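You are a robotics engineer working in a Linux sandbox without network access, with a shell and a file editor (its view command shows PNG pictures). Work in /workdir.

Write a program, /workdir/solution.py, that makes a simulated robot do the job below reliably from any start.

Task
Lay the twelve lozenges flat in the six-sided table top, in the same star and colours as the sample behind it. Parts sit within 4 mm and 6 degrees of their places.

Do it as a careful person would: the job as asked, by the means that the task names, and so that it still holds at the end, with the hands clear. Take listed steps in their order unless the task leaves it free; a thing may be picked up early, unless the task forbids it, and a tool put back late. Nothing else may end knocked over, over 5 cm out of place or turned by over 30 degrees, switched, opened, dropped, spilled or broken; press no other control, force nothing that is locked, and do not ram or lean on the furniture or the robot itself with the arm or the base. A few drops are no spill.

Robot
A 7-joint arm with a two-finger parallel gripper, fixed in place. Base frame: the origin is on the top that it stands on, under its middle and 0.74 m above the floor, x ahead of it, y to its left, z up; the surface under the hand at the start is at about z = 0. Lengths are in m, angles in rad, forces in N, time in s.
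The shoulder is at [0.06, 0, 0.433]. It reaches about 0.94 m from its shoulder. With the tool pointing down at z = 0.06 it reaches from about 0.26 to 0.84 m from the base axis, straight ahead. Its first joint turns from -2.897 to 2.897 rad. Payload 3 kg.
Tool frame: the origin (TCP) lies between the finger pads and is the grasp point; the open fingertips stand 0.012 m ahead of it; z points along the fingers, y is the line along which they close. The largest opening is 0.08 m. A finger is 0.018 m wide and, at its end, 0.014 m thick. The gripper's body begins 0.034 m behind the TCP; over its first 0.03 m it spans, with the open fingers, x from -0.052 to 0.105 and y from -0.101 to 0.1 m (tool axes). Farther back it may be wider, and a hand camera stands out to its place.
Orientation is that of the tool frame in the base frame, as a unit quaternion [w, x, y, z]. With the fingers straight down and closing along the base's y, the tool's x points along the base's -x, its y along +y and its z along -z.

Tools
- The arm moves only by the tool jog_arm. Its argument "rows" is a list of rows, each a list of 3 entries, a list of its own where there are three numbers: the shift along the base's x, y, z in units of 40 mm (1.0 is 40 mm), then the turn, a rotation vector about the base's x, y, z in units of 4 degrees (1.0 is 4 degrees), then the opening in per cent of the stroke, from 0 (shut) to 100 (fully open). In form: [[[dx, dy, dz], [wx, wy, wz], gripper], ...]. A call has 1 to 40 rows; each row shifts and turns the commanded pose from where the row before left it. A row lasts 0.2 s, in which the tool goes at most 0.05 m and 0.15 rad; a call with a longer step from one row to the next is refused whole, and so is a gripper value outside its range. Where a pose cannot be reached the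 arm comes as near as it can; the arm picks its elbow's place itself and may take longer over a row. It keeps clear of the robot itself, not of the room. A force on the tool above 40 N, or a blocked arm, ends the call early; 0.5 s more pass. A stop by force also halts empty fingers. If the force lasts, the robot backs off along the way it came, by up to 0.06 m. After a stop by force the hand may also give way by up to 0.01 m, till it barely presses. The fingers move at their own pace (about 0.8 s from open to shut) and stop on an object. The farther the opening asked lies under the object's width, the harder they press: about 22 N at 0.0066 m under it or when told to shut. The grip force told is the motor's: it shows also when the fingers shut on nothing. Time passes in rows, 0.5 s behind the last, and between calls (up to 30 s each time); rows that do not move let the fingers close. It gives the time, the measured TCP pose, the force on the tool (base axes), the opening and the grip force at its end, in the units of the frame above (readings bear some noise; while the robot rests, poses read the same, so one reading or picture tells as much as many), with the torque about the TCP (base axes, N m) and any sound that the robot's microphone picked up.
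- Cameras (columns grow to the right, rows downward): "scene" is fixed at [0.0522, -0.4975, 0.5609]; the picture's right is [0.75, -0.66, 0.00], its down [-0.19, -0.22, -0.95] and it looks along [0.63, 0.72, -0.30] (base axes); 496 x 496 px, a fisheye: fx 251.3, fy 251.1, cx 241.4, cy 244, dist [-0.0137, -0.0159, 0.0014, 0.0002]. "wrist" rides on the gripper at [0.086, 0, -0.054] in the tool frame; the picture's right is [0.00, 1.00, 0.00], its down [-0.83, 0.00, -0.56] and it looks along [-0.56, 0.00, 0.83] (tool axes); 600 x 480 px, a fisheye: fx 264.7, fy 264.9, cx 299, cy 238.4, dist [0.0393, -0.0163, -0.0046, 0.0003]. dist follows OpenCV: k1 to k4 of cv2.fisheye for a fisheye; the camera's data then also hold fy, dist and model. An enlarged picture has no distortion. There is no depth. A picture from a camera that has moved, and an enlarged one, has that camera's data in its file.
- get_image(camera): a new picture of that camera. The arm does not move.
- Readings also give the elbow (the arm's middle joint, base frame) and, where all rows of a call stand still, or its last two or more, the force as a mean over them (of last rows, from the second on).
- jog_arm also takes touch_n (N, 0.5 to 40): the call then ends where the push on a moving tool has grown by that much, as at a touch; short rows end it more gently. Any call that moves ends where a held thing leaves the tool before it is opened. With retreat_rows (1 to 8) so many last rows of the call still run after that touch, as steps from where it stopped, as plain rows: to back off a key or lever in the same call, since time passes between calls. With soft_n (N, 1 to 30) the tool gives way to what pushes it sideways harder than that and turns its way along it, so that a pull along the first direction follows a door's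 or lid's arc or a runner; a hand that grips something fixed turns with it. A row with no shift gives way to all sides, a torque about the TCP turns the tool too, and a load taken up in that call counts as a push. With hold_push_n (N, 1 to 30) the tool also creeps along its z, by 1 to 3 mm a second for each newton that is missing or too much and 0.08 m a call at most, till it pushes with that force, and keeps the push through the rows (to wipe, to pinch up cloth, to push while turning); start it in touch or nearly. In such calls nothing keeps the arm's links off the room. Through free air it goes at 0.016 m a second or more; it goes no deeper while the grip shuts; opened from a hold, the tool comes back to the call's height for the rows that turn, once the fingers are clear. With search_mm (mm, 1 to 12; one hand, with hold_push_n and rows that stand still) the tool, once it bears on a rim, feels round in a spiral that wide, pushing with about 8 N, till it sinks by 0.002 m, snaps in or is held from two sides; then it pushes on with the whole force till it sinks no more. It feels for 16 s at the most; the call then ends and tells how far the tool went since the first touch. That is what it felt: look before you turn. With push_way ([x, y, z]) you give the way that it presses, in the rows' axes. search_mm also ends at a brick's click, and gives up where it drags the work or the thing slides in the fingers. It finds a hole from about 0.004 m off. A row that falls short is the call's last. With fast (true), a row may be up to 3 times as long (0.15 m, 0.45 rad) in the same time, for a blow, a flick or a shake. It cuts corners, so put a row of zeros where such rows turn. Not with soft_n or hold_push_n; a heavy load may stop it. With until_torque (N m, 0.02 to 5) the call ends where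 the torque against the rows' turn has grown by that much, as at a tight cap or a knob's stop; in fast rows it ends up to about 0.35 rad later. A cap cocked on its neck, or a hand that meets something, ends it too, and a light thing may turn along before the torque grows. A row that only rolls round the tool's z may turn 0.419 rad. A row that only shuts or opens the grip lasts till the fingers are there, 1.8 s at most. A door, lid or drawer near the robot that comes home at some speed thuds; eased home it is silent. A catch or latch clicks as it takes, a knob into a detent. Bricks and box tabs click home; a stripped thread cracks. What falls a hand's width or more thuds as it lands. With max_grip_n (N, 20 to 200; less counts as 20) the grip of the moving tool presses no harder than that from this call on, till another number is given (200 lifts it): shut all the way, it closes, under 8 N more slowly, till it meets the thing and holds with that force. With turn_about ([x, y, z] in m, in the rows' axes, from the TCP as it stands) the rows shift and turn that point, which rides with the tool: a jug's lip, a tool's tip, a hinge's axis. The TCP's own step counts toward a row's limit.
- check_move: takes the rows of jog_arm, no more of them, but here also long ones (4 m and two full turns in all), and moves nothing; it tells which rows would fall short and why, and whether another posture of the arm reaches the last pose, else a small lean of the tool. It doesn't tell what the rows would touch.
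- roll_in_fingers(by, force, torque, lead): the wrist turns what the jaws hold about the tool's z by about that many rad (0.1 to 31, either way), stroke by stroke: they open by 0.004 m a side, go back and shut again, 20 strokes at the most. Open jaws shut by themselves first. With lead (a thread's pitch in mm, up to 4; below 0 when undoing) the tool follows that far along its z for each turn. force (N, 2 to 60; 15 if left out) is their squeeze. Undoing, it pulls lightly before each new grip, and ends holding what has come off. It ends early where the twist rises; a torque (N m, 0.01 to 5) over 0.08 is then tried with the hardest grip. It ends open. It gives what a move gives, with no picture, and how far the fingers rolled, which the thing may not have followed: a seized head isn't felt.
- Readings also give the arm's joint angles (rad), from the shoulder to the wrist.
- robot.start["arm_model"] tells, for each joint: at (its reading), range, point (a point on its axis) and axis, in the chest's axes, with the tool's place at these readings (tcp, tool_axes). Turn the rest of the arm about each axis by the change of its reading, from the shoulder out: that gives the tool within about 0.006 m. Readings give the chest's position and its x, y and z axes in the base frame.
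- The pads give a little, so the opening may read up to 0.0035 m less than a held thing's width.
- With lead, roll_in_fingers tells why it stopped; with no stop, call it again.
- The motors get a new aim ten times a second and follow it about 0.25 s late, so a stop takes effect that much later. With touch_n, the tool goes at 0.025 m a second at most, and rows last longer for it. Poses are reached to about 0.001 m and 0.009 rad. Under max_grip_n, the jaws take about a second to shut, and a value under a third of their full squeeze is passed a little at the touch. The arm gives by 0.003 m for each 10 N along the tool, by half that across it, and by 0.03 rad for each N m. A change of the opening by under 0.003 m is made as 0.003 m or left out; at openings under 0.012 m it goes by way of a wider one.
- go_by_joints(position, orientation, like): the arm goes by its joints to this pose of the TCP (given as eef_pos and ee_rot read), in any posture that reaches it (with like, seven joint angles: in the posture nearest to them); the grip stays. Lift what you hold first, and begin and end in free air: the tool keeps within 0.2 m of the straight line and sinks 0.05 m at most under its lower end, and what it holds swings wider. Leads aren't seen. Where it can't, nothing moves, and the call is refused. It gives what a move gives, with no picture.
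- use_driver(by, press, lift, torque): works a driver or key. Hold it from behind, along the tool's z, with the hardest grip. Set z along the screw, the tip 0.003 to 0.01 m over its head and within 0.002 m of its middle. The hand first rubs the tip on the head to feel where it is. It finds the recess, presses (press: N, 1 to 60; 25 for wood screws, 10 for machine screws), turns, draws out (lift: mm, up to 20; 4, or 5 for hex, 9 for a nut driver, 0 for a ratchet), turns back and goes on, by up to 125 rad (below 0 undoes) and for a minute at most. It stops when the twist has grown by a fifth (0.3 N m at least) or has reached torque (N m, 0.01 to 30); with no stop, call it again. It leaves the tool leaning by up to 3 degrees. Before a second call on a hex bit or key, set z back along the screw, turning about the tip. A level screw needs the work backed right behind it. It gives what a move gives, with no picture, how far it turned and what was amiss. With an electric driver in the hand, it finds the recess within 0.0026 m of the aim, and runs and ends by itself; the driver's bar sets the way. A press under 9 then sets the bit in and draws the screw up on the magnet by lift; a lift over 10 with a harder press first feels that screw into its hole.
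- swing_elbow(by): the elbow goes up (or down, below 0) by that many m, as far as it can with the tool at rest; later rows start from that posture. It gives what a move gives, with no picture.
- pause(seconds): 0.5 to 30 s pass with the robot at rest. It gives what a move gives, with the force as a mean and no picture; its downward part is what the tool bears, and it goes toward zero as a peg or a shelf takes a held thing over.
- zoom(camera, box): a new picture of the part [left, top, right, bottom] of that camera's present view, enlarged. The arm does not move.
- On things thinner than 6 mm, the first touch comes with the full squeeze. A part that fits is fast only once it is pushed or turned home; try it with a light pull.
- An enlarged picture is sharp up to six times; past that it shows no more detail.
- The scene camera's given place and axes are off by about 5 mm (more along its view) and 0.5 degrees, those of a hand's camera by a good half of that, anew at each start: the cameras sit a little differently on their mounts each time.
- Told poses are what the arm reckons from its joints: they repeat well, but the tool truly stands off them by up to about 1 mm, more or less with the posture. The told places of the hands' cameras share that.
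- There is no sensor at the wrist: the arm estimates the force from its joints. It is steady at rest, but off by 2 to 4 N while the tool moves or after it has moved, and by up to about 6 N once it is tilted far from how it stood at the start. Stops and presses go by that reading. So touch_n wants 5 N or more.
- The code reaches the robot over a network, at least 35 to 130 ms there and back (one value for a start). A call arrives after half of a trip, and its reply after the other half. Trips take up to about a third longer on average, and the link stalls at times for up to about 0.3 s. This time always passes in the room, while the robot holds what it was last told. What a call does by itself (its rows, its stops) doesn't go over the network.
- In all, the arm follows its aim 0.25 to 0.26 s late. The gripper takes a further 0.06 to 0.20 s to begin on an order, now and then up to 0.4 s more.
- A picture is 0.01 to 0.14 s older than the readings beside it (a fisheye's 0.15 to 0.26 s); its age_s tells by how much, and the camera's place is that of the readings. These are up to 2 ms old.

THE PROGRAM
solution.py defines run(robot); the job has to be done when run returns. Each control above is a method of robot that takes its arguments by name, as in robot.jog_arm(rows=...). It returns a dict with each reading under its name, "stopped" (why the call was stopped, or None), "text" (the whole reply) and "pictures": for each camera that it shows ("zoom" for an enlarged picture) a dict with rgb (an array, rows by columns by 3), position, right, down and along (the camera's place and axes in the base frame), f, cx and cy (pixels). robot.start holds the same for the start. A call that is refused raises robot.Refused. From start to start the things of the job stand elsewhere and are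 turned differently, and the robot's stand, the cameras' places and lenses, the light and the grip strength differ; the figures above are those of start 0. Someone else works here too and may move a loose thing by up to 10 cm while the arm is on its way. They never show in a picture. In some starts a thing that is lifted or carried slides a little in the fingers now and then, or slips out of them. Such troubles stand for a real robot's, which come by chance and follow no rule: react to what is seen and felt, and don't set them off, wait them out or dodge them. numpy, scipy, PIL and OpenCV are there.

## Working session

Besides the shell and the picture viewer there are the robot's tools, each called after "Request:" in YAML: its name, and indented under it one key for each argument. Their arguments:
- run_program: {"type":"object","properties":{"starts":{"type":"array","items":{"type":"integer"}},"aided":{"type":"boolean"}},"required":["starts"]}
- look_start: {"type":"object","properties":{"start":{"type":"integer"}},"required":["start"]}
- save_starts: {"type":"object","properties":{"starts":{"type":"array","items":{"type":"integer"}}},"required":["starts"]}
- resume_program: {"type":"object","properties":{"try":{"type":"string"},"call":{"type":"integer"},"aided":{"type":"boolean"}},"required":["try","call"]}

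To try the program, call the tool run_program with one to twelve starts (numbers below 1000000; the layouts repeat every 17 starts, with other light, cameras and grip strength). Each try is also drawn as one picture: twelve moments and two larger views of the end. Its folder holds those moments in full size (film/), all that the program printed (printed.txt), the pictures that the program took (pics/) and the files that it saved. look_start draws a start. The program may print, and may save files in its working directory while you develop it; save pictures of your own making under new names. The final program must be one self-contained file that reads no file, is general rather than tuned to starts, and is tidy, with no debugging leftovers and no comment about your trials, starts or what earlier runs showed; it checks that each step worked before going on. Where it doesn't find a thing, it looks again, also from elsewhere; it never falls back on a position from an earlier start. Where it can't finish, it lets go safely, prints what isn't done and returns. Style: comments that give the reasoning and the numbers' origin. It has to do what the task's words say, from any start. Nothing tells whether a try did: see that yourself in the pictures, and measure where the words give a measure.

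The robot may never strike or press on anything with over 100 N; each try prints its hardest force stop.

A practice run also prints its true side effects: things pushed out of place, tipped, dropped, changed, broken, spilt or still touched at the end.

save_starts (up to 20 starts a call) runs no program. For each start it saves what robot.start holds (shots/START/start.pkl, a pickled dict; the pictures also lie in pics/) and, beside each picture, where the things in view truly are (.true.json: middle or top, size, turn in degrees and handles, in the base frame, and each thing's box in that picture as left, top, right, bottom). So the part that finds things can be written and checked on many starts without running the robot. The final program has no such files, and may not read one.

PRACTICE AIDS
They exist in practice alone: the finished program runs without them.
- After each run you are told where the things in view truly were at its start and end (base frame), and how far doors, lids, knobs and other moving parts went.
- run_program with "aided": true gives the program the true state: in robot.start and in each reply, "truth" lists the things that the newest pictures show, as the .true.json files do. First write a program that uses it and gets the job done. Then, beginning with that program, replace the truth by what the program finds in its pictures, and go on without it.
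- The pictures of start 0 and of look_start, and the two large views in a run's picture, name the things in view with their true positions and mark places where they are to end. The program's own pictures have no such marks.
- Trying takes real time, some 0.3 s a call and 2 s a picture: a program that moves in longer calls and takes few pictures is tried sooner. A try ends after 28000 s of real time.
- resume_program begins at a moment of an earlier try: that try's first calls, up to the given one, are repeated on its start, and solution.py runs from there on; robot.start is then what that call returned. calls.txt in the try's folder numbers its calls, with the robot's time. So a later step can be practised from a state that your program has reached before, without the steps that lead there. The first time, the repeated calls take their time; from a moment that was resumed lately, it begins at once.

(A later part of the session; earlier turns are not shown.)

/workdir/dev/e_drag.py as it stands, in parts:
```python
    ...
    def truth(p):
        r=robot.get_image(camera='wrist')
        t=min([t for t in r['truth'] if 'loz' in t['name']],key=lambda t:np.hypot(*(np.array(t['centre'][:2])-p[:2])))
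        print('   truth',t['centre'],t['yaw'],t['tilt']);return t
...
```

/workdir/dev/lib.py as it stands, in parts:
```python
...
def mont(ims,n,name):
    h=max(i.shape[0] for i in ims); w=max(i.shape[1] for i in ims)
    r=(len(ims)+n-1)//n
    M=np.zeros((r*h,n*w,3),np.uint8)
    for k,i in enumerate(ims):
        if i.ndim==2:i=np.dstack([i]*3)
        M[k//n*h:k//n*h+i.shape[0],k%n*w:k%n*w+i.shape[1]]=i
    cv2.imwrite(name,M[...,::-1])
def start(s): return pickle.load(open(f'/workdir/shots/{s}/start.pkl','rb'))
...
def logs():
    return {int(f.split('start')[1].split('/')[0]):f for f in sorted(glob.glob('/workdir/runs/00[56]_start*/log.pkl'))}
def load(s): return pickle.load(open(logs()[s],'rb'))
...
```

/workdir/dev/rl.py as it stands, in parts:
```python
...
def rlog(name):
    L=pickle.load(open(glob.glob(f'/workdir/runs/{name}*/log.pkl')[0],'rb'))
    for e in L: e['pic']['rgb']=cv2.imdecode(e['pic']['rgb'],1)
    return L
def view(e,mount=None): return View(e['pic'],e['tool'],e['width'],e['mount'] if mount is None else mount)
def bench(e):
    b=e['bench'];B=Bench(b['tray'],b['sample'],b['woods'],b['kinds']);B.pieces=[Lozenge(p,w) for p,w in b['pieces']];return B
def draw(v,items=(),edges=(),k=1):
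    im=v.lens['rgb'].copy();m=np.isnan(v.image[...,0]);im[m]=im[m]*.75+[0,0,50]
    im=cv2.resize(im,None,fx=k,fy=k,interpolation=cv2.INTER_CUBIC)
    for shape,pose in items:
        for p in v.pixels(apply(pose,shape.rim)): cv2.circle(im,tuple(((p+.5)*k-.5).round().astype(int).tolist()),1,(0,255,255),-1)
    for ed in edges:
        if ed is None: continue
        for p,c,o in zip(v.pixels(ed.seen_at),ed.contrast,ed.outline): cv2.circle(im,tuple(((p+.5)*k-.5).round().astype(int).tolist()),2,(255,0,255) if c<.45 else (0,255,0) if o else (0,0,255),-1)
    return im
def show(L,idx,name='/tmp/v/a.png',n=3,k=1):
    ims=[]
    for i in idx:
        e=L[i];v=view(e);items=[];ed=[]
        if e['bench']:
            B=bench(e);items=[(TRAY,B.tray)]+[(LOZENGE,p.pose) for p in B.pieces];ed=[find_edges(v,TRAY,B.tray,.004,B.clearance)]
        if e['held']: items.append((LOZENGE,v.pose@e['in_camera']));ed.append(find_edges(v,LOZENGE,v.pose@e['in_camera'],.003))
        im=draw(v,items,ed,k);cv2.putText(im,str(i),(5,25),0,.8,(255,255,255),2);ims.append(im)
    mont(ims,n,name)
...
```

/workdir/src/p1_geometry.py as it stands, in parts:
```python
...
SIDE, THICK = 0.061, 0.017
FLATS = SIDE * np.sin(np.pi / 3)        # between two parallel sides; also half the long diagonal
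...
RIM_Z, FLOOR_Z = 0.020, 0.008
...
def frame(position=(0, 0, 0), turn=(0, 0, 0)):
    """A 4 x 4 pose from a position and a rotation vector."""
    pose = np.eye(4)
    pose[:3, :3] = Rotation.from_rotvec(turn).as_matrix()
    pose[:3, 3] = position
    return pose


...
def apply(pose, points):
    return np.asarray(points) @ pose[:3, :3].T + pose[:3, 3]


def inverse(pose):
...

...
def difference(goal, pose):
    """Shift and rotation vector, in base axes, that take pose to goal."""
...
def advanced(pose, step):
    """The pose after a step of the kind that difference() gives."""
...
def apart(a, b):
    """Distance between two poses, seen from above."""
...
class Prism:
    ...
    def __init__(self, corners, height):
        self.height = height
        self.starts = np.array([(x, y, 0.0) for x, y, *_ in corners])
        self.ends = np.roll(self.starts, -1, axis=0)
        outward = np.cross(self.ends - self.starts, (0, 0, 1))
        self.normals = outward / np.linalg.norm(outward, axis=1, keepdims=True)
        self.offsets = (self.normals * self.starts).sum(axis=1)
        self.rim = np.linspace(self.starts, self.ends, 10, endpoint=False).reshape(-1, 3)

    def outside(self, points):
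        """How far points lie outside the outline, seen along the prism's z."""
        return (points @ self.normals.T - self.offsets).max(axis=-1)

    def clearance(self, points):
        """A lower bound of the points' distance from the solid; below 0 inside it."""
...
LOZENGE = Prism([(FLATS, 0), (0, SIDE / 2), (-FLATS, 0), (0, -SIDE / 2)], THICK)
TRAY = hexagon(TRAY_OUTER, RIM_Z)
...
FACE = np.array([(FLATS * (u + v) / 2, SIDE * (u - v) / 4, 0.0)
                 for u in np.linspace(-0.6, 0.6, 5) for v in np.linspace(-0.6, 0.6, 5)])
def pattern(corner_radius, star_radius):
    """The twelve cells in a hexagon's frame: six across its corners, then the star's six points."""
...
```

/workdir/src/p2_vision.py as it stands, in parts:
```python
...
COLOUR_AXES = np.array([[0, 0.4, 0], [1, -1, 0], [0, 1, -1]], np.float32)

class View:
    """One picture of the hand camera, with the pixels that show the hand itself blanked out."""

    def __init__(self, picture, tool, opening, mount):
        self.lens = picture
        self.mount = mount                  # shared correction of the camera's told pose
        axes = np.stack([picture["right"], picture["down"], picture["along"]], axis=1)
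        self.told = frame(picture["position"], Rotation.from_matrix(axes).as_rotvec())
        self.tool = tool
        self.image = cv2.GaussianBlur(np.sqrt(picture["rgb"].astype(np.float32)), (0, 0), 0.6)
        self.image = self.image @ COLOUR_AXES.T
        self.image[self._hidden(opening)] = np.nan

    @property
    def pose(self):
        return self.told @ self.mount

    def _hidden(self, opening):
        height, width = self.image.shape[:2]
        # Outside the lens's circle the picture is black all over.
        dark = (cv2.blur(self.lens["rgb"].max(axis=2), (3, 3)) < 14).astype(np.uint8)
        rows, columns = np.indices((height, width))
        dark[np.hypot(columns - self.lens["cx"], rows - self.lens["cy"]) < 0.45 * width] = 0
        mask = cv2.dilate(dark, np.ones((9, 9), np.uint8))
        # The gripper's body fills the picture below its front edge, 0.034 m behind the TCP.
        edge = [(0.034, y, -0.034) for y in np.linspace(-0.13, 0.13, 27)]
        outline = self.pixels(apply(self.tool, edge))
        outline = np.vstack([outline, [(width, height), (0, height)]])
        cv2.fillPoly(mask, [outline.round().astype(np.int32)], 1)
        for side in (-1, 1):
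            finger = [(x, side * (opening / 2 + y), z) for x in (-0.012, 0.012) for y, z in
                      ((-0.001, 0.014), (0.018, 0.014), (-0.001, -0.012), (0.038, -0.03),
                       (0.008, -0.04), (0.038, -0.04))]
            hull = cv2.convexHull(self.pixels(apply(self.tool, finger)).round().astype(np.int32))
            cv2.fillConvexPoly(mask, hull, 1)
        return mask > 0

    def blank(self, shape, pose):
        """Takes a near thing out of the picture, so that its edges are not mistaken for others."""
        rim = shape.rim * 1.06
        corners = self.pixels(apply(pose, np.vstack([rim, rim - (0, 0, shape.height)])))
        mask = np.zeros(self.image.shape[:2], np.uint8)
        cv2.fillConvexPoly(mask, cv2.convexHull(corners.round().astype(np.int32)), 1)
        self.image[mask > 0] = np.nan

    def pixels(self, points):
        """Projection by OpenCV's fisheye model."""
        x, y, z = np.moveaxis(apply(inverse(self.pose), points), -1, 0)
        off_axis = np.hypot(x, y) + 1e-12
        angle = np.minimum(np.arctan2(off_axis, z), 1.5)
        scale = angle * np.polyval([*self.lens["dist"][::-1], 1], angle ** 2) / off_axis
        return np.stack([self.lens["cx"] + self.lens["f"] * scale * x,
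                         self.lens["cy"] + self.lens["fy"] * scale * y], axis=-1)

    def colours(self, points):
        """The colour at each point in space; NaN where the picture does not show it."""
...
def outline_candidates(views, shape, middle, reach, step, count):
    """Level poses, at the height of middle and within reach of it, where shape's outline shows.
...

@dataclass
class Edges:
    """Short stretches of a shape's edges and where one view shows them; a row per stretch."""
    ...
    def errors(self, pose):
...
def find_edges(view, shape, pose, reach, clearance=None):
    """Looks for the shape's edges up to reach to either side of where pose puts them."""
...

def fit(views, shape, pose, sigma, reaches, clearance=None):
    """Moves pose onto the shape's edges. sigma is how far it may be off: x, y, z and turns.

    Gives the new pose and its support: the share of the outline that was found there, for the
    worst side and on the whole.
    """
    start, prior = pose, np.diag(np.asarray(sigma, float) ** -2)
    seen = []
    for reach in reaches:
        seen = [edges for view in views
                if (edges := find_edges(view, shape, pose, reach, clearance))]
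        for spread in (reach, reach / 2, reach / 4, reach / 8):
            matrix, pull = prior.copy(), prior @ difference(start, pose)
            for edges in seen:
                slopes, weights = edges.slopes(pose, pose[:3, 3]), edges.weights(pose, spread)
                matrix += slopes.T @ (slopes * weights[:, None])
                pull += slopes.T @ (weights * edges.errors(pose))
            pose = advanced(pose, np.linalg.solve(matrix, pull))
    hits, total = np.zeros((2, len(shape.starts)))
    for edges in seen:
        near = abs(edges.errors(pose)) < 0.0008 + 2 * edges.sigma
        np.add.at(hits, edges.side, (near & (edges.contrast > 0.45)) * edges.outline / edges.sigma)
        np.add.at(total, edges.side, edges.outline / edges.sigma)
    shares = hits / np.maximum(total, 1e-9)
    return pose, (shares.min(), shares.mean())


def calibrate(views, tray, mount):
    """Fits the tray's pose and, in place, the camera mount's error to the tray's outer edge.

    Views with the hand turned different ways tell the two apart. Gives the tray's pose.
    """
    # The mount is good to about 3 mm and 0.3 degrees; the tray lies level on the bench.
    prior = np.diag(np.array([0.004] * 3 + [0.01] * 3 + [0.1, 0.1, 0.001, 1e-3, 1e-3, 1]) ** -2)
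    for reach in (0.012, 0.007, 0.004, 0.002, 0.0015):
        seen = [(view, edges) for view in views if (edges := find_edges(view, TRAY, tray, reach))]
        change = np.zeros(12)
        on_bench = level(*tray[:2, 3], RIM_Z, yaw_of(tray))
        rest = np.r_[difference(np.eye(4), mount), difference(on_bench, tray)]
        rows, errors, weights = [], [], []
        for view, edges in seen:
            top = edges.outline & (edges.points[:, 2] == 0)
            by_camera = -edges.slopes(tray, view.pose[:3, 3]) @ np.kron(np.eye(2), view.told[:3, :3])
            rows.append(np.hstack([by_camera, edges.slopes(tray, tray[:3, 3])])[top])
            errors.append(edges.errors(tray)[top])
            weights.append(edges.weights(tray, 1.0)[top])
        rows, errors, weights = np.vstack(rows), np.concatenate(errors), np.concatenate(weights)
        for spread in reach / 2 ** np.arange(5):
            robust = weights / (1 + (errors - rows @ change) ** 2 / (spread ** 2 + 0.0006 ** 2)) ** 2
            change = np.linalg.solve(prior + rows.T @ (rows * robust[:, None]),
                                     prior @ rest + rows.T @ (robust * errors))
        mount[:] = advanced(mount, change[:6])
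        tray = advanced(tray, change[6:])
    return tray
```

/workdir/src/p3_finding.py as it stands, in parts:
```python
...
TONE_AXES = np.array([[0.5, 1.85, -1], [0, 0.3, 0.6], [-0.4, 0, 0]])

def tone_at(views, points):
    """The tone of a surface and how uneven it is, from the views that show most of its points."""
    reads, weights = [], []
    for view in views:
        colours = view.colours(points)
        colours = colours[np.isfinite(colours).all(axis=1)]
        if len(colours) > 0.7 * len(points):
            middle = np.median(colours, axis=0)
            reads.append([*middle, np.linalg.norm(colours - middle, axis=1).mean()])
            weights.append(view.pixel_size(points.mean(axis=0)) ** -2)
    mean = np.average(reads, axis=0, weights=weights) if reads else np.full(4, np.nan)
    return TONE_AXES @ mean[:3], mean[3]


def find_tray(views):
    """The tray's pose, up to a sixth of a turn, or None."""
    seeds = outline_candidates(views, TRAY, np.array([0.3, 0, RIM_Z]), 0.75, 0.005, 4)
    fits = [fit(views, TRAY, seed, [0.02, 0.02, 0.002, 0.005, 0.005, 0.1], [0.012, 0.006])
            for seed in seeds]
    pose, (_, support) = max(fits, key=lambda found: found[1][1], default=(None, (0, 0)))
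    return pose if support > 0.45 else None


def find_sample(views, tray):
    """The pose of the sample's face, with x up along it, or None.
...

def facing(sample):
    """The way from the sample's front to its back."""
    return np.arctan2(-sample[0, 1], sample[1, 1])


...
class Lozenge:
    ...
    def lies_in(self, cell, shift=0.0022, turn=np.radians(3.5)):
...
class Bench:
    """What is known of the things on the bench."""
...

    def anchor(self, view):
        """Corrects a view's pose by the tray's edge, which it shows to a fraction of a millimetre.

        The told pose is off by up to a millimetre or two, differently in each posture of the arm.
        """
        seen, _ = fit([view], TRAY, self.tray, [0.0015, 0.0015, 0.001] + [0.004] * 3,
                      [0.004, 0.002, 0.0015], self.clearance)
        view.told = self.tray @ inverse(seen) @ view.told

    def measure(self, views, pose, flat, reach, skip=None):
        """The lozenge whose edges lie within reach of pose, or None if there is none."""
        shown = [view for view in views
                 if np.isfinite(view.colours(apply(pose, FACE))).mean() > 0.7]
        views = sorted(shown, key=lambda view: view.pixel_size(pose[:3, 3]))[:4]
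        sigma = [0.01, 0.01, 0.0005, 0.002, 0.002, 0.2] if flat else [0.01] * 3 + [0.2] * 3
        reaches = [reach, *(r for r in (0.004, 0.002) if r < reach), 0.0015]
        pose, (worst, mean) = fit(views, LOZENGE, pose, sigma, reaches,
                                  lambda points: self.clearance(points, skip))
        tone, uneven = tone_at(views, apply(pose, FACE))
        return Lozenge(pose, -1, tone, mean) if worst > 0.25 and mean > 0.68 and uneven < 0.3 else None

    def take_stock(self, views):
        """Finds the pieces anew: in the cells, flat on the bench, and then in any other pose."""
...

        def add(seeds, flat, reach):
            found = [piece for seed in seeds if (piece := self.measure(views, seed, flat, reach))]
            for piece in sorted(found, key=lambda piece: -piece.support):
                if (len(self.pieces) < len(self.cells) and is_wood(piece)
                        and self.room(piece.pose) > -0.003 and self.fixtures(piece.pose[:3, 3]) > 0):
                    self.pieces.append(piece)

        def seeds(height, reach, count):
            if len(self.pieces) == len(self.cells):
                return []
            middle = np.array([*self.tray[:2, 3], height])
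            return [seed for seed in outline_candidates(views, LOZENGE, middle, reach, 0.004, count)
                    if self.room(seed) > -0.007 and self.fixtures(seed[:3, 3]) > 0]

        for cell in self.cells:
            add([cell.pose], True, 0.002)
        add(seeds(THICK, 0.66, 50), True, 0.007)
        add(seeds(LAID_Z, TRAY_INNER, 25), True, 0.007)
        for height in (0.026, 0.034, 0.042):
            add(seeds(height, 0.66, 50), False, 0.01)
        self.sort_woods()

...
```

```bash
cd /workdir && python - <<'E'
p='/workdir/src/p2_vision.py'
s=open(p).read()
a=s.index('class View');b=s.index('    def pixels')
s=s[:a]+'''class View:
    """One picture of the hand camera. What shows the hand itself is blanked out with NaN."""

    def __init__(self, picture, tool, mount):
        self.lens = picture
        self.tool = tool
        self.mount = mount                  # shared correction of the camera's told pose
        axes = np.stack([picture["right"], picture["down"], picture["along"]], axis=1)
        self.told = frame(picture["position"], Rotation.from_matrix(axes).as_rotvec())
        self.image = cv2.GaussianBlur(np.sqrt(picture["rgb"].astype(np.float32)), (0, 0), 0.6)
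        self.image = self.image @ COLOUR_AXES.T
        # Outside the lens's circle the picture is black all over.
        height, width = self.image.shape[:2]
        rows, columns = np.indices((height, width))
        outer = np.hypot(columns - picture["cx"], rows - picture["cy"]) > 0.47 * width
        mask = (outer & (cv2.blur(picture["rgb"].max(axis=2), (3, 3)) < 14)).astype(np.uint8)
        mask = cv2.dilate(mask, np.ones((9, 9), np.uint8))
        # The gripper's body fills the picture below its front edge.
        edge = self.pixels(apply(tool, [(0.03, y, -0.037) for y in np.linspace(-0.13, 0.13, 27)]))
        cv2.fillPoly(mask, [np.vstack([edge, (width, height), (0, height)]).astype(np.int32)], 1)
        self.image[mask > 0] = np.nan

    @property
    def pose(self):
        return self.told @ self.mount

    def blank(self, points):
        """Takes a near thing out of the picture, so that its edges are not mistaken for others."""
        mask = np.zeros(self.image.shape[:2], np.uint8)
        cv2.fillConvexPoly(mask, cv2.convexHull(self.pixels(points).round().astype(np.int32)), 1)
        self.image[mask > 0] = np.nan

    def blank_fingers(self, opening):
        profile = ((-0.001, 0.014), (0.018, 0.014), (-0.001, -0.012), (0.038, -0.03),
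                   (0.008, -0.04), (0.038, -0.04))
        for side in (-1, 1):
            self.blank(apply(self.tool, [(x, side * (opening / 2 + y), z)
                                         for x in (-0.012, 0.012) for y, z in profile]))

'''+s[b:]
a=s.index('def fit(');b=s.index('    hits, total')
s=s[:a]+'''def settle(seen, pose, start, sigma, reach):
    """The pose that suits the edges best, given that it is within about sigma of start."""
    prior = np.diag(np.asarray(sigma, float) ** -2)
    for spread in reach / 2 ** np.arange(4):
        matrix, pull = prior.copy(), prior @ difference(start, pose)
        for edges in seen:
            slopes, weights = edges.slopes(pose, pose[:3, 3]), edges.weights(pose, spread)
            matrix += slopes.T @ (slopes * weights[:, None])
            pull += slopes.T @ (weights * edges.errors(pose))
        pose = advanced(pose, np.linalg.solve(matrix, pull))
    return pose


def fit(views, shape, start, sigma, reaches, clearance=None):
    """Moves a pose onto the shape's edges. sigma is how far it may be off: x, y, z and turns.

    Gives the new pose and its support: the share of the outline that was found there, for the
    worst side and on the whole.
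    """
    pose, seen = start, []
    for reach in reaches:
        seen = [edges for view in views
                if (edges := find_edges(view, shape, pose, reach, clearance))]
        pose = settle(seen, pose, start, sigma, reach)
'''+s[b:]
open(p,'w').write(s)

p='/workdir/src/p3_finding.py'
s=open(p).read()
a=s.index('    def anchor');b=s.index('    def measure')
s=s[:a]+'''    def anchor(self, view, skip=None):
        """Corrects a view's pose by the edges of the tray and then of the pieces laid in it.

        The told pose is off by a millimetre or two, differently in each posture of the arm.
        """
        parts = [(TRAY, self.tray, None)] + [
            (LOZENGE, piece.pose, piece) for piece in self.pieces
            if piece is not skip and any(piece.lies_in(cell) for cell in self.cells)]
        told, tray = view.told, self.tray
        for reach, count in ((0.004, 1), (0.002, None), (0.0015, None)):
            seen = []
            for shape, pose, piece in parts[:count]:
                offset = inverse(self.tray) @ pose
                back = self.tray @ inverse(tray)
                edges = find_edges(view, shape, tray @ offset, reach,
                                   lambda points: self.clearance(apply(back, points), piece))
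                if edges:
                    edges.points = apply(offset, edges.points)
                    edges.sigma = np.hypot(edges.sigma, 0.0005 if piece else 0)
                    seen.append(edges)
            tray = settle(seen, tray, self.tray, [0.0012, 0.0012, 0.0005] + [0.002] * 3, reach)
        view.told = self.tray @ inverse(tray) @ told

'''+s[b:]
open(p,'w').write(s)
p='/workdir/src/p1_geometry.py'
s=open(p).read()
s=s.replace('''    def outside(self, points):''','''    def corners(self, margin):
        """The corners of the prism, grown by about that much all round."""
        top = self.starts * (1 + margin / self.offsets[0]) + (0, 0, margin)
        return np.vstack([top, top - (0, 0, self.height + 2 * margin)])

    def outside(self, points):''')
open(p,'w').write(s)
E
cd dev && python - <<'E'
s=open('rl.py').read()
s=s.replace("def view(e,mount=None): return View(e['pic'],e['tool'],e['width'],e['mount'] if mount is None else mount)","""def view(e,mount=None,fingers=True):
    v=View(e['pic'],e['tool'],e['mount'] if mount is None else mount)
    if fingers: v.blank_fingers(e['width'])
    return v""").replace("v=view(e);items","v=view(e,fingers=not e['held']);items")
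open('rl.py','w').write(s)
E
cat > t_a.py <<'E'
from rl import *
L=rlog('009');ims=[]
f=lambda a,k=1000:np.round(np.asarray(a)*k,1).tolist()
for grp in ((12,13,14),(39,40,41),(44,45,46),(70,71,72)):
    c0=L[grp[0]]['in_camera']
    for i in grp:
        e=L[i];v=view(e,fingers=False)
        p,sup=fit([v],LOZENGE,v.pose@c0,[.003]*3+[.05]*3,[.003,.002,.001])
        d=difference(inverse(v.pose@c0)@p,np.eye(4));print(i,f(d[:3]),f(np.degrees(d[3:]),1),np.round(sup,2))
        if i in (44,46,72): ims.append(draw(v,[],[find_edges(v,LOZENGE,p,.001)],2)[380:900,300:900])
for i in (15,47,73):
    e=L[i];B=bench(e);v=view(e);p=min(B.pieces,key=lambda p:apart(p.pose,e['tool']));t=v.pose;B.anchor(v,p);print(f(difference(v.pose,t)))
    q,sup=fit([v],LOZENGE,p.pose,[.01,.01,.0005,.002,.002,.2],[.006,.004,.002,.0015],lambda x:B.clearance(x,p));print(i,f(difference(q,p.pose)),sup)
    ims.append(draw(v,[],[find_edges(v,LOZENGE,q,.0015,lambda x:B.clearance(x,p))],3)[400:920,600:1200])
mont(ims,3,'/tmp/v/a.png')
E
python t_a.py
```

```text
12 [0.3, -0.4, -1.0] [-0.4, -0.2, -0.3] [1. 1.]
13 [0.2, -0.4, -1.4] [0.7, -0.3, -0.4] [1. 1.]
14 [0.0, -0.4, -1.2] [0.4, -0.4, -0.3] [0.8  0.95]
39 [0.1, -2.5, -0.8] [0.9, -0.3, 0.4] [1. 1.]
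40 [0.2, -2.5, -0.8] [0.5, 0.2, -0.0] [1. 1.]
41 [-0.1, -2.4, -0.8] [-0.1, -0.2, 0.1] [1. 1.]
44 [-0.8, -2.3, -0.9] [0.8, -0.3, 0.1] [1. 1.]
45 [-0.8, -2.2, -0.8] [0.1, -0.2, 0.0] [1. 1.]
46 [-0.8, -2.3, -1.1] [-0.0, -0.5, 0.1] [0.8  0.95]
70 [1.7, -1.4, -1.1] [0.5, -0.4, -0.5] [1. 1.]
71 [-1.9, -1.4, 1.8] [-3.6, 1.3, -1.3] [0.6 0.9]
72 [1.8, -1.3, -1.2] [0.7, -0.3, -0.4] [0.8  0.95]
[2.1, 1.2, -0.1, -0.7, 4.8, -3.4]
15 [0.3, 0.5, 0.7, -0.3, -0.6, 4.7] (np.float64(1.0), np.float64(1.0))
[1.9, 0.2, -0.7, -2.8, 2.6, -1.2]
47 [6.6, -1.8, 0.3, 0.0, -0.1, -6.8] (np.float64(0.0), np.float64(0.75))
[1.1, -0.1, 0.9, -2.7, -1.0, -1.7]
73 [-1.6, -2.1, 1.6, -0.2, -0.8, 4.6] (np.float64(0.19999999999999998), np.float64(0.8))
```

View /tmp/v/a.png

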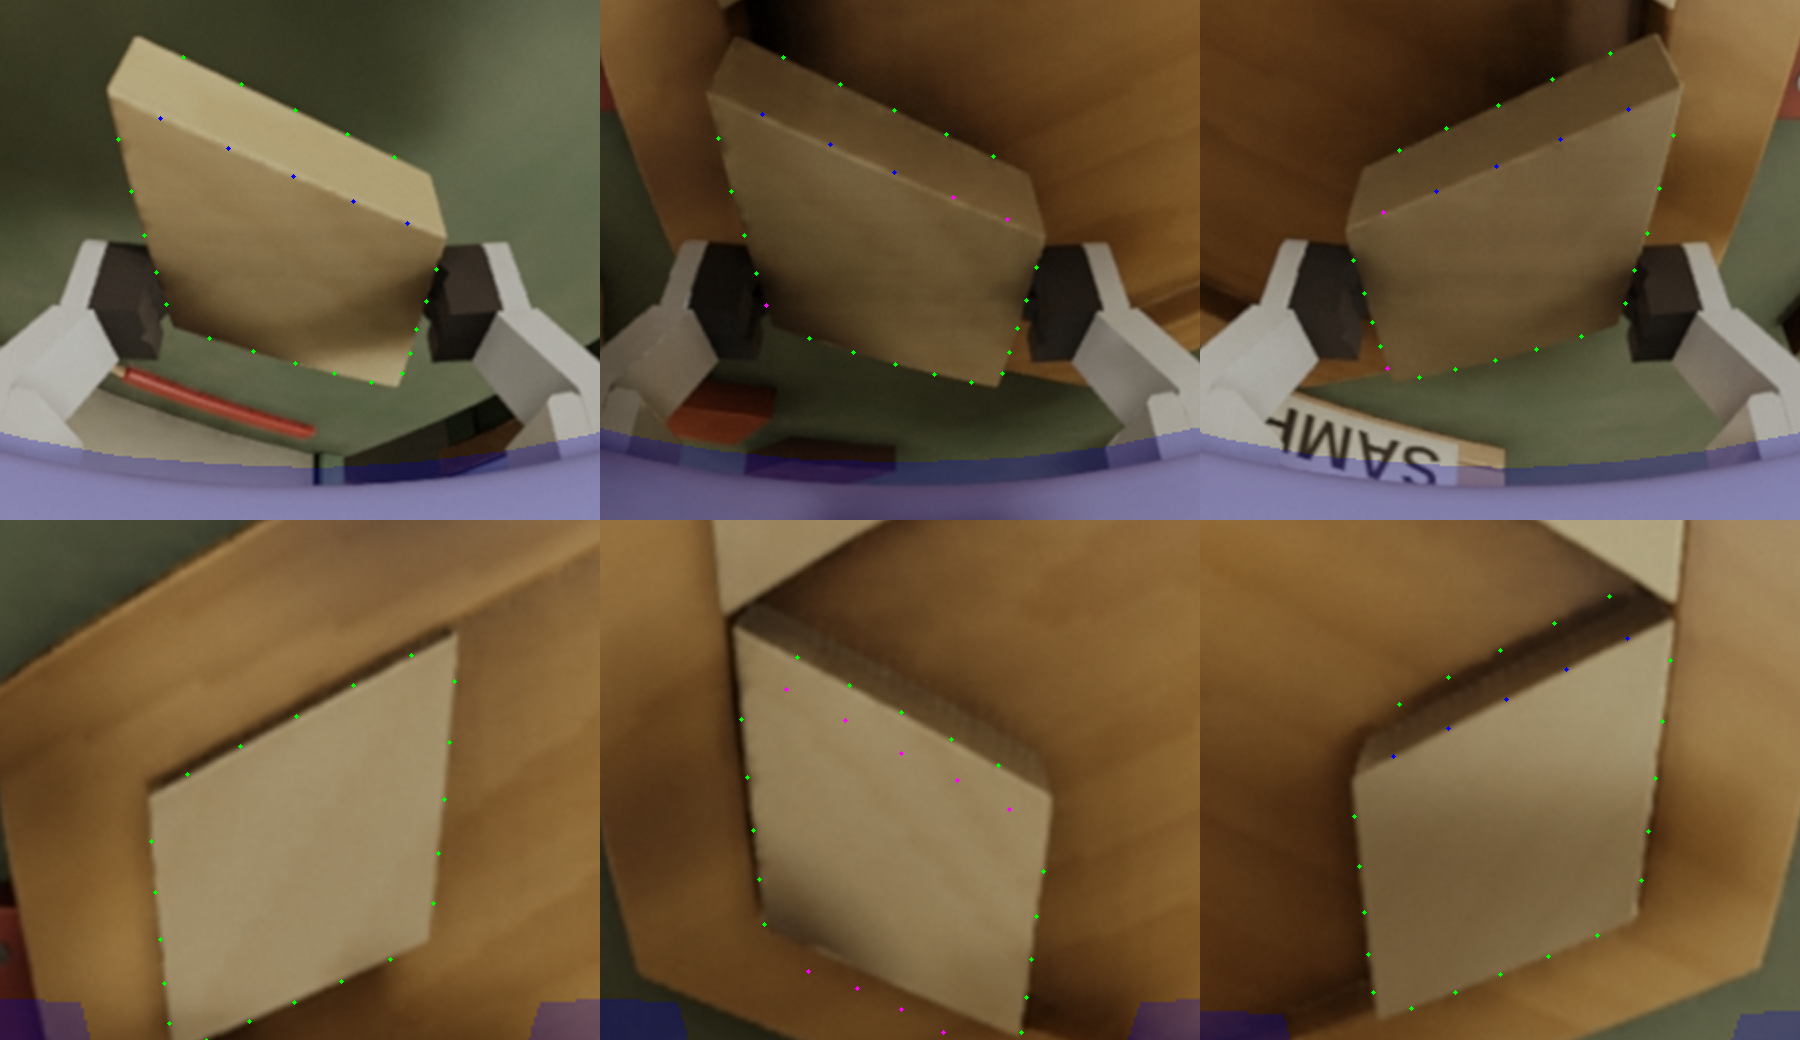

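```bash
cd /workdir && python - <<'E'
p='/workdir/src/p2_vision.py'
s=open(p).read()
a=s.index('@dataclass\nclass Edges');b=s.index('def calibrate')
s=s[:a]+'''# An edge is looked for at these offsets, as shares of the reach; a few more serve the smoothing.
TICKS = np.arange(-21, 22) / 16
SCATTER = np.random.default_rng(0).uniform(-1, 1, (3000, 6))


@dataclass
class Edges:
    """Short stretches of a shape's edges and where one view shows them; a row per stretch."""
    points: np.ndarray          # on the shape, in its frame
    place: np.ndarray           # which stretch of the outline it is, counted round the shape
    sharp: np.ndarray           # whether it is the top's edge with the background right behind it
    normals: np.ndarray         # square to the edge and to the line of sight, in base axes
    span: np.ndarray            # how far to either side it was looked for
    strength: np.ndarray        # the change of colour at each of the TICKS
    seen_at: np.ndarray         # the likeliest edge, in the base frame
    contrast: np.ndarray
    sigma: np.ndarray           # how well that is known

    def errors(self, pose):
        return ((self.seen_at - apply(pose, self.points)) * self.normals).sum(axis=1)

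    def weights(self, pose, spread):
        """Inverse variances, cut down for faint edges and for those far from the fit."""
        scale = np.hypot(self.sigma, spread)
        return (np.clip(self.contrast / 0.6 - 0.3, 0, 1) / self.sigma ** 2
                / (1 + (self.errors(pose) / (2 * scale)) ** 2) ** 2)

    def slopes(self, pose, about):
        """How the errors fall as the shape is shifted, and turned about a point."""
        arms = apply(pose, self.points) - about
        return np.hstack([self.normals, np.cross(arms, self.normals)])

    def merits(self, pose, steps):
        """How much of the shape would lie on edges after each of these steps."""
        ticks = self.slopes(pose, pose[:3, 3]) @ steps.T / self.span[:, None] - TICKS[0]
        index = np.clip(ticks / (TICKS[1] - TICKS[0]) + 1.5, 0, len(TICKS) + 1).astype(int)
        table = np.pad(np.tanh(self.strength / 1.5), ((0, 0), (1, 1)))
        return np.where(self.sharp, 1, 0.6) @ np.take_along_axis(table, index, axis=1)


def find_edges(view, shape, pose, reach, clearance=None):
    """Looks for the shape's edges up to reach to either side of where pose puts them.

    Of a side that faces the camera, both the top edge and the foot are used, but count less: the
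    one fades when top and side are lit alike, the other in its own shadow. clearance, if given,
    knows the things around, and the stretches that they hide are left out.
    """
    eye = view.pose[:3, 3]
    along = np.linspace(0.07, 0.93, 5 * shape.stretches)[:, None]
    tops = shape.starts[:, None] + along * (shape.ends - shape.starts)[:, None]
    tops = tops.reshape(-1, 5, 3)
    facing = np.repeat(shape.normals @ apply(inverse(pose), eye) - shape.offsets, shape.stretches)
    place = np.r_[np.arange(len(tops)), np.flatnonzero(facing > 0)]
    local = np.vstack([tops, tops[facing > 0] - (0, 0, shape.height)])
    points = apply(pose, local)
    middles = points[:, 2]
    distance = np.linalg.norm(eye - middles, axis=1)
    rays = (eye - middles) / distance[:, None]
    normals = np.cross(points[:, 1] - points[:, 0], rays)
    normals /= np.linalg.norm(normals, axis=1, keepdims=True)
    pixel = distance / view.lens["f"]
    span = np.maximum(reach, 3 * pixel)
    across = (span[:, None] * TICKS)[..., None] * normals[:, None]
    profile = view.colours(points[:, :, None] + across[:, None]).mean(axis=1)
    # Scaled so that a sharp step reads about as its height.
    strength = np.linalg.norm(gaussian_filter1d(profile, 2.5, 1, order=1, mode="nearest"), axis=2)
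    strength *= 2.5 * np.hypot(2.5, 16 * pixel / span)[:, None]
    shown = np.isfinite(strength).all(axis=1)
    if clearance:
        sight = middles[:, None] + rays[:, None] * np.arange(0.003, 0.045, 0.004)[:, None]
        shown &= clearance(sight).min(axis=1) > -0.0005
    if not shown.any():
        return None

    before, here, after = strength[:, :-2], strength[:, 1:-1], strength[:, 2:]
    crests = np.where((here >= before) & (here > after), here, 0)
    # Any clear edge counts the same, so that a neighbour's stronger one does not win.
    best = np.arange(len(here)), np.argmax(np.tanh(crests) * np.exp(-TICKS[1:-1] ** 2), axis=1)
    bend = np.minimum(before - 2 * here + after, -1e-6)[best]
    offset = span * (TICKS[1:-1][best[1]] - np.clip((after - before)[best] / bend / 2, -1, 1) / 16)
    wall = np.maximum(shape.height * facing[place] / distance, 0)       # how wide the side looks
    sigma = np.hypot(np.hypot(0.4 * pixel, 0.00015), np.minimum(wall / 2, pixel))
    columns = (local[:, 2], place, wall == 0, normals, span, strength,
               middles + offset[:, None] * normals, crests[best], sigma)
    return Edges(*(column[shown] for column in columns))


def settle(seen, pose, start, sigma, reach):
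    """The pose that suits the edges best, given that it is within about sigma of start."""
    prior = np.diag(np.asarray(sigma, float) ** -2)
    for spread in reach / 2 ** np.arange(1, 5):
        matrix, pull = prior.copy(), prior @ difference(start, pose)
        for edges in seen:
            slopes, weights = edges.slopes(pose, pose[:3, 3]), edges.weights(pose, spread)
            matrix += slopes.T @ (slopes * weights[:, None])
            pull += slopes.T @ (weights * edges.errors(pose))
        pose = advanced(pose, np.linalg.solve(matrix, pull))
    return pose


def fit(views, shape, start, sigma, clearance=None):
    """Moves a pose onto the shape's edges. sigma is how far it may be off: x, y, z and turns.

    Single edges are easily mistaken for each other, so the whole outline is first tried at poses
    scattered ever more closely round the best one. Gives the pose and its support: the share of
    the outline that was found there, for the worst side and on the whole.
    """
    def look(reach):
        return [edges for view in views if (edges := find_edges(view, shape, pose, reach, clearance))]

    pose, spread = start, 2 * np.asarray(sigma, float)
    while spread[:3].max() > 0.0025:
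        seen, best = look(1.2 * spread[:3].max()), np.zeros(6)
        for scale in (1, 0.4) if seen else ():
            steps = np.vstack([best, best + scale * spread * SCATTER])
            best = steps[np.argmax(sum(edges.merits(pose, steps) for edges in seen))]
        pose, spread = advanced(pose, best), spread / 3
    for reach in (0.002, 0.0012):
        seen = look(reach)
        pose = settle(seen, pose, start, sigma, reach)
    hits, total = np.zeros((2, len(shape.starts) * shape.stretches))
    for edges in seen:
        near = (abs(edges.errors(pose)) < 0.0005 + 2 * edges.sigma) & (edges.contrast > 0.45)
        hits[np.unique(edges.place[near])] += 1 / edges.span.min()
        total[np.unique(edges.place)] += 1 / edges.span.min()
    hits, total = (tally.reshape(-1, shape.stretches).sum(axis=1) for tally in (hits, total))
    shares = hits / np.maximum(total, 1e-9)
    return pose, (shares.min(), shares.mean())


'''+s[b:]
s=s.replace("top = edges.outline & (edges.points[:, 2] == 0)","top = edges.sharp")
open(p,'w').write(s)
p='/workdir/src/p1_geometry.py'
s=open(p).read()
s=s.replace('''        self.rim = np''','''        self.stretches = round(np.linalg.norm(outward[0]) / 0.012)      # per side, to fit edges by
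        self.rim = np''')
open(p,'w').write(s)
p='/workdir/src/p3_finding.py'
s=open(p).read()
s=s.replace('''    fits = [fit(views, TRAY, seed, [0.02, 0.02, 0.002, 0.005, 0.005, 0.1], [0.012, 0.006])
            for seed in seeds]''','''    fits = [fit(views, TRAY, seed, [0.005, 0.005, 0.002, 0.005, 0.005, 0.04]) for seed in seeds]''')
s=s.replace('''[0.0012, 0.0012, 0.0005] + [0.002] * 3, reach)''','''[0.0012, 0.0012, 0.0005] + [0.003] * 3, reach)''')
s=s.replace('''        sigma = [0.01, 0.01, 0.0005, 0.002, 0.002, 0.2] if flat else [0.01] * 3 + [0.2] * 3
        reaches = [reach, *(r for r in (0.004, 0.002) if r < reach), 0.0015]
        pose, (worst, mean) = fit(views, LOZENGE, pose, sigma, reaches,
                                  lambda points: self.clearance(points, skip))
''','''        pose, (worst, mean) = fit(views, LOZENGE, pose, sigma,
                                  lambda points: self.clearance(points, skip))
''').replace("def measure(self, views, pose, flat, reach, skip=None):\n        \"\"\"The lozenge whose edges lie within reach of pose","def measure(self, views, pose, sigma, skip=None):\n        \"\"\"The lozenge that lies within about sigma of pose")
s=s.replace("def add(seeds, flat, reach):","def add(seeds, sigma):").replace("self.measure(views, seed, flat, reach)","self.measure(views, seed, sigma)")
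s=s.replace("add([cell.pose], True, 0.002)","add([cell.pose], flat(0.0015))").replace("True, 0.007)","flat(0.003))").replace("False, 0.01)","ANYHOW)")
s=s.replace('''def facing(sample):''','''def flat(off):
    """How far a lozenge that lies flat may be from its supposed pose."""
    return [off, off, 0.0005, 0.002, 0.002, off / FLATS]


def facing(sample):''').replace('''

def tone_at''','''
ANYHOW = [0.007, 0.007, 0.005, 0.2, 0.2, 0.1]       # how far one that may be tilted may be off


def tone_at''',1)
s=s.replace('''            reads.append([*middle, np.linalg.norm(colours - middle, axis=1).mean()])''','''            reads.append([*middle, abs((colours - middle) @ TONE_AXES[0]).mean()])''')
open(p,'w').write(s)
E
cd dev; sed -i 's/c,o in zip(v.pixels(ed.seen_at),ed.contrast,ed.outline)/c,o in zip(v.pixels(ed.seen_at),ed.contrast,ed.sharp)/' rl.py
sed -i 's/,\[.003,.002,.001\])/)/; s/\[.003\]\*3+\[.05\]\*3/[.0015]*3+[.015]*3/; s/\[.01,.01,.0005,.002,.002,.2\],\[.006,.004,.002,.0015\]/flat(.003)/' t_a.py; python t_a.py
cat > t_stock.py <<'E'
from rl import *
def tool_of(r):
    q=r['ee_rot'];return frame(r['eef_pos'],Rotation.from_quat([*q[1:],q[0]]).as_rotvec())
def cam(p): return frame(p['position'],Rotation.from_matrix(np.stack([p['right'],p['down'],p['along']],1)).as_rotvec())
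def mk(r,mount,st):
    v=View(r['pictures']['wrist'],cam(r['pictures']['wrist'])@inverse(cam(st['pictures']['wrist']))@tool_of(st),mount);v.blank_fingers(.08);return v
for s in logs():
    L=load(s);mount=np.eye(4);V=[mk(r,mount,L[0][1]) for t,r in L[1:]];t0=time.time()
    F=[fit(V[:6],TRAY,c,[0.005, 0.005, 0.002, 0.005, 0.005, 0.04]) for c in outline_candidates(V[:6],TRAY,np.array([0.3,0,RIM_Z]),0.75,0.005,4)]
    tray=calibrate(V,max(F,key=lambda f:f[1][1])[0],mount)
    P=find_sample(V[:6],tray)
    cols=np.array([tone_at(V,apply(P@c,FACE))[0] for c in pattern(1.5*SIDE,FLATS)])
    for k in range(6):
        if not np.isfinite(cols[k]).all(): cols[k]=cols[2]
    kinds=fclusterdata(cols,3,'maxclust',method='ward')-1
    b=Bench(tray,P,np.array([cols[kinds==k].mean(0) for k in range(3)]),kinds)
    t1=time.time();b.take_stock(V)
    T=[t for t in truth(L) if 'loz' in t['name']]
    err=[min(np.linalg.norm(p.pose[:2,3]-t['centre'][:2]) for t in T) for p in b.pieces]
    names={(int(p.wood),min(T,key=lambda t:np.linalg.norm(p.pose[:2,3]-t['centre'][:2]))['name'][0]) for p in b.pieces}
    print(s,np.round([f[1][1] for f in F],2),kinds[[0,6,7]],len(b.pieces),sorted(names),'err %.1f'%(max(err)*1000),'sup %.2f'%min(p.support for p in b.pieces),'uneven %.2f'%max(tone_at(V,apply(p.pose,FACE))[1] for p in b.pieces),'%.1fs %.1fs'%(t1-t0,time.time()-t1))
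E
python t_stock.py
```

```text
12 [0.4, -0.4, -1.0] [-0.3, -0.0, -0.3] [1. 1.]
13 [0.0, -0.4, -1.2] [0.5, -0.3, -0.3] [1. 1.]
14 [-0.0, -0.4, -1.1] [0.3, -0.3, -0.2] [1. 1.]
39 [0.2, -2.5, -0.8] [0.6, -0.2, 0.3] [1. 1.]
40 [0.3, -2.5, -0.8] [0.4, 0.3, 0.0] [1. 1.]
41 [-0.1, -2.4, -0.7] [-0.0, -0.1, -0.0] [1. 1.]
44 [-0.8, -2.3, -0.9] [0.6, -0.2, 0.1] [1. 1.]
45 [-0.7, -2.2, -0.8] [0.1, -0.1, 0.0] [1. 1.]
46 [-0.9, -2.2, -1.0] [-0.1, -0.4, 0.0] [1. 1.]
70 [1.6, -1.4, -1.0] [0.4, -0.4, -0.4] [1. 1.]
71 [1.6, -1.4, -1.1] [0.2, -0.0, -0.3] [1. 1.]
72 [1.6, -1.4, -1.1] [0.5, -0.2, -0.3] [0.8  0.95]
[2.8, 1.2, 0.4, -0.9, 7.7, -3.0]
15 [0.9, 0.4, 0.7, -0.3, -0.3, 3.3] (np.float64(1.0), np.float64(1.0))
[1.9, 0.3, -0.6, -3.3, 3.3, -1.6]
47 [0.1, 2.1, 0.6, -0.1, -0.4, -8.6] (np.float64(1.0), np.float64(1.0))
[1.2, 0.1, 0.9, -3.4, -0.8, -2.2]
73 [-0.1, -1.3, 0.8, 0.2, -0.4, -8.7] (np.float64(1.0), np.float64(1.0))
10 [0.91 0.2  0.21 0.43] [0 2 1] 12 [(0, 'm'), (1, 'w'), (2, 'c')] err 2.4 sup 0.82 uneven 0.12 4.1s 7.6s
11 [0.81 0.22 0.44 0.19] [0 1 2] 12 [(0, 'm'), (1, 'c'), (2, 'w')] err 2.4 sup 0.94 uneven 0.15 4.0s 7.8s
17 [0.97 0.31 0.21 0.4 ] [0 2 1] 12 [(0, 'm'), (1, 'w'), (2, 'c')] err 4.1 sup 0.90 uneven 0.13 4.3s 7.9s
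18 [0.98 0.29 0.19 0.4 ] [0 1 2] 12 [(0, 'm'), (1, 'c'), (2, 'w')] err 1.8 sup 1.00 uneven 0.17 4.2s 7.7s
19 [1.   0.29 0.29 0.19] [0 2 1] 12 [(0, 'm'), (1, 'w'), (2, 'c')] err 3.0 sup 0.85 uneven 0.16 4.1s 7.6s
20 [0.93 0.31 0.17 0.45] [0 2 1] 12 [(0, 'm'), (1, 'w'), (2, 'c')] err 2.3 sup 0.99 uneven 0.17 4.1s 7.5s
21 [0.64 0.37 0.33 0.31] [0 2 1] 12 [(0, 'm'), (1, 'w'), (2, 'c')] err 3.6 sup 0.90 uneven 0.14 4.0s 7.8s
22 [0.95 0.26 0.19 0.25] [0 2 1] 12 [(0, 'm'), (1, 'w'), (2, 'c')] err 4.5 sup 0.85 uneven 0.15 3.9s 7.8s
23 [0.88 0.24 0.37 0.43] [0 2 1] 12 [(0, 'm'), (1, 'w'), (2, 'c')] err 2.8 sup 0.98 uneven 0.19 4.1s 7.8s
7 [0.81 0.27 0.21 0.21] [0 2 1] 12 [(0, 'm'), (1, 'w'), (2, 'c')] err 2.7 sup 0.99 uneven 0.10 4.1s 6.8s
8 [0.98 0.33 0.4  0.46] [0 2 1] 12 [(0, 'm'), (1, 'w'), (2, 'c')] err 4.4 sup 0.94 uneven 0.14 3.7s 7.0s
9 [0.85 0.31 0.3  0.23] [2 0 1] 12 [(0, 'c'), (1, 'w'), (2, 'm')] err 2.7 sup 1.00 uneven 0.20 3.7s 6.9s
12 [0.77 0.2  0.23 0.19] [0 2 1] 12 [(0, 'm'), (1, 'w'), (2, 'c')] err 2.5 sup 0.99 uneven 0.13 3.8s 7.0s
13 [0.86 0.35 0.21 0.25] [0 2 1] 12 [(0, 'm'), (1, 'w'), (2, 'c')] err 2.5 sup 0.99 uneven 0.09 3.9s 7.2s
14 [0.78 0.48 0.25 0.33] [0 2 1] 12 [(0, 'm'), (1, 'w'), (2, 'c')] err 2.1 sup 0.94 uneven 0.11 3.6s 6.7s
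15 [0.96 0.31 0.35 0.19] [0 2 1] 12 [(0, 'm'), (1, 'w'), (2, 'c')] err 2.8 sup 0.94 uneven 0.17 4.1s 7.6s
16 [0.96 0.28 0.23 0.3 ] [0 2 1] 12 [(0, 'm'), (1, 'w'), (2, 'c')] err 3.1 sup 1.00 uneven 0.14 4.0s 7.6s
```

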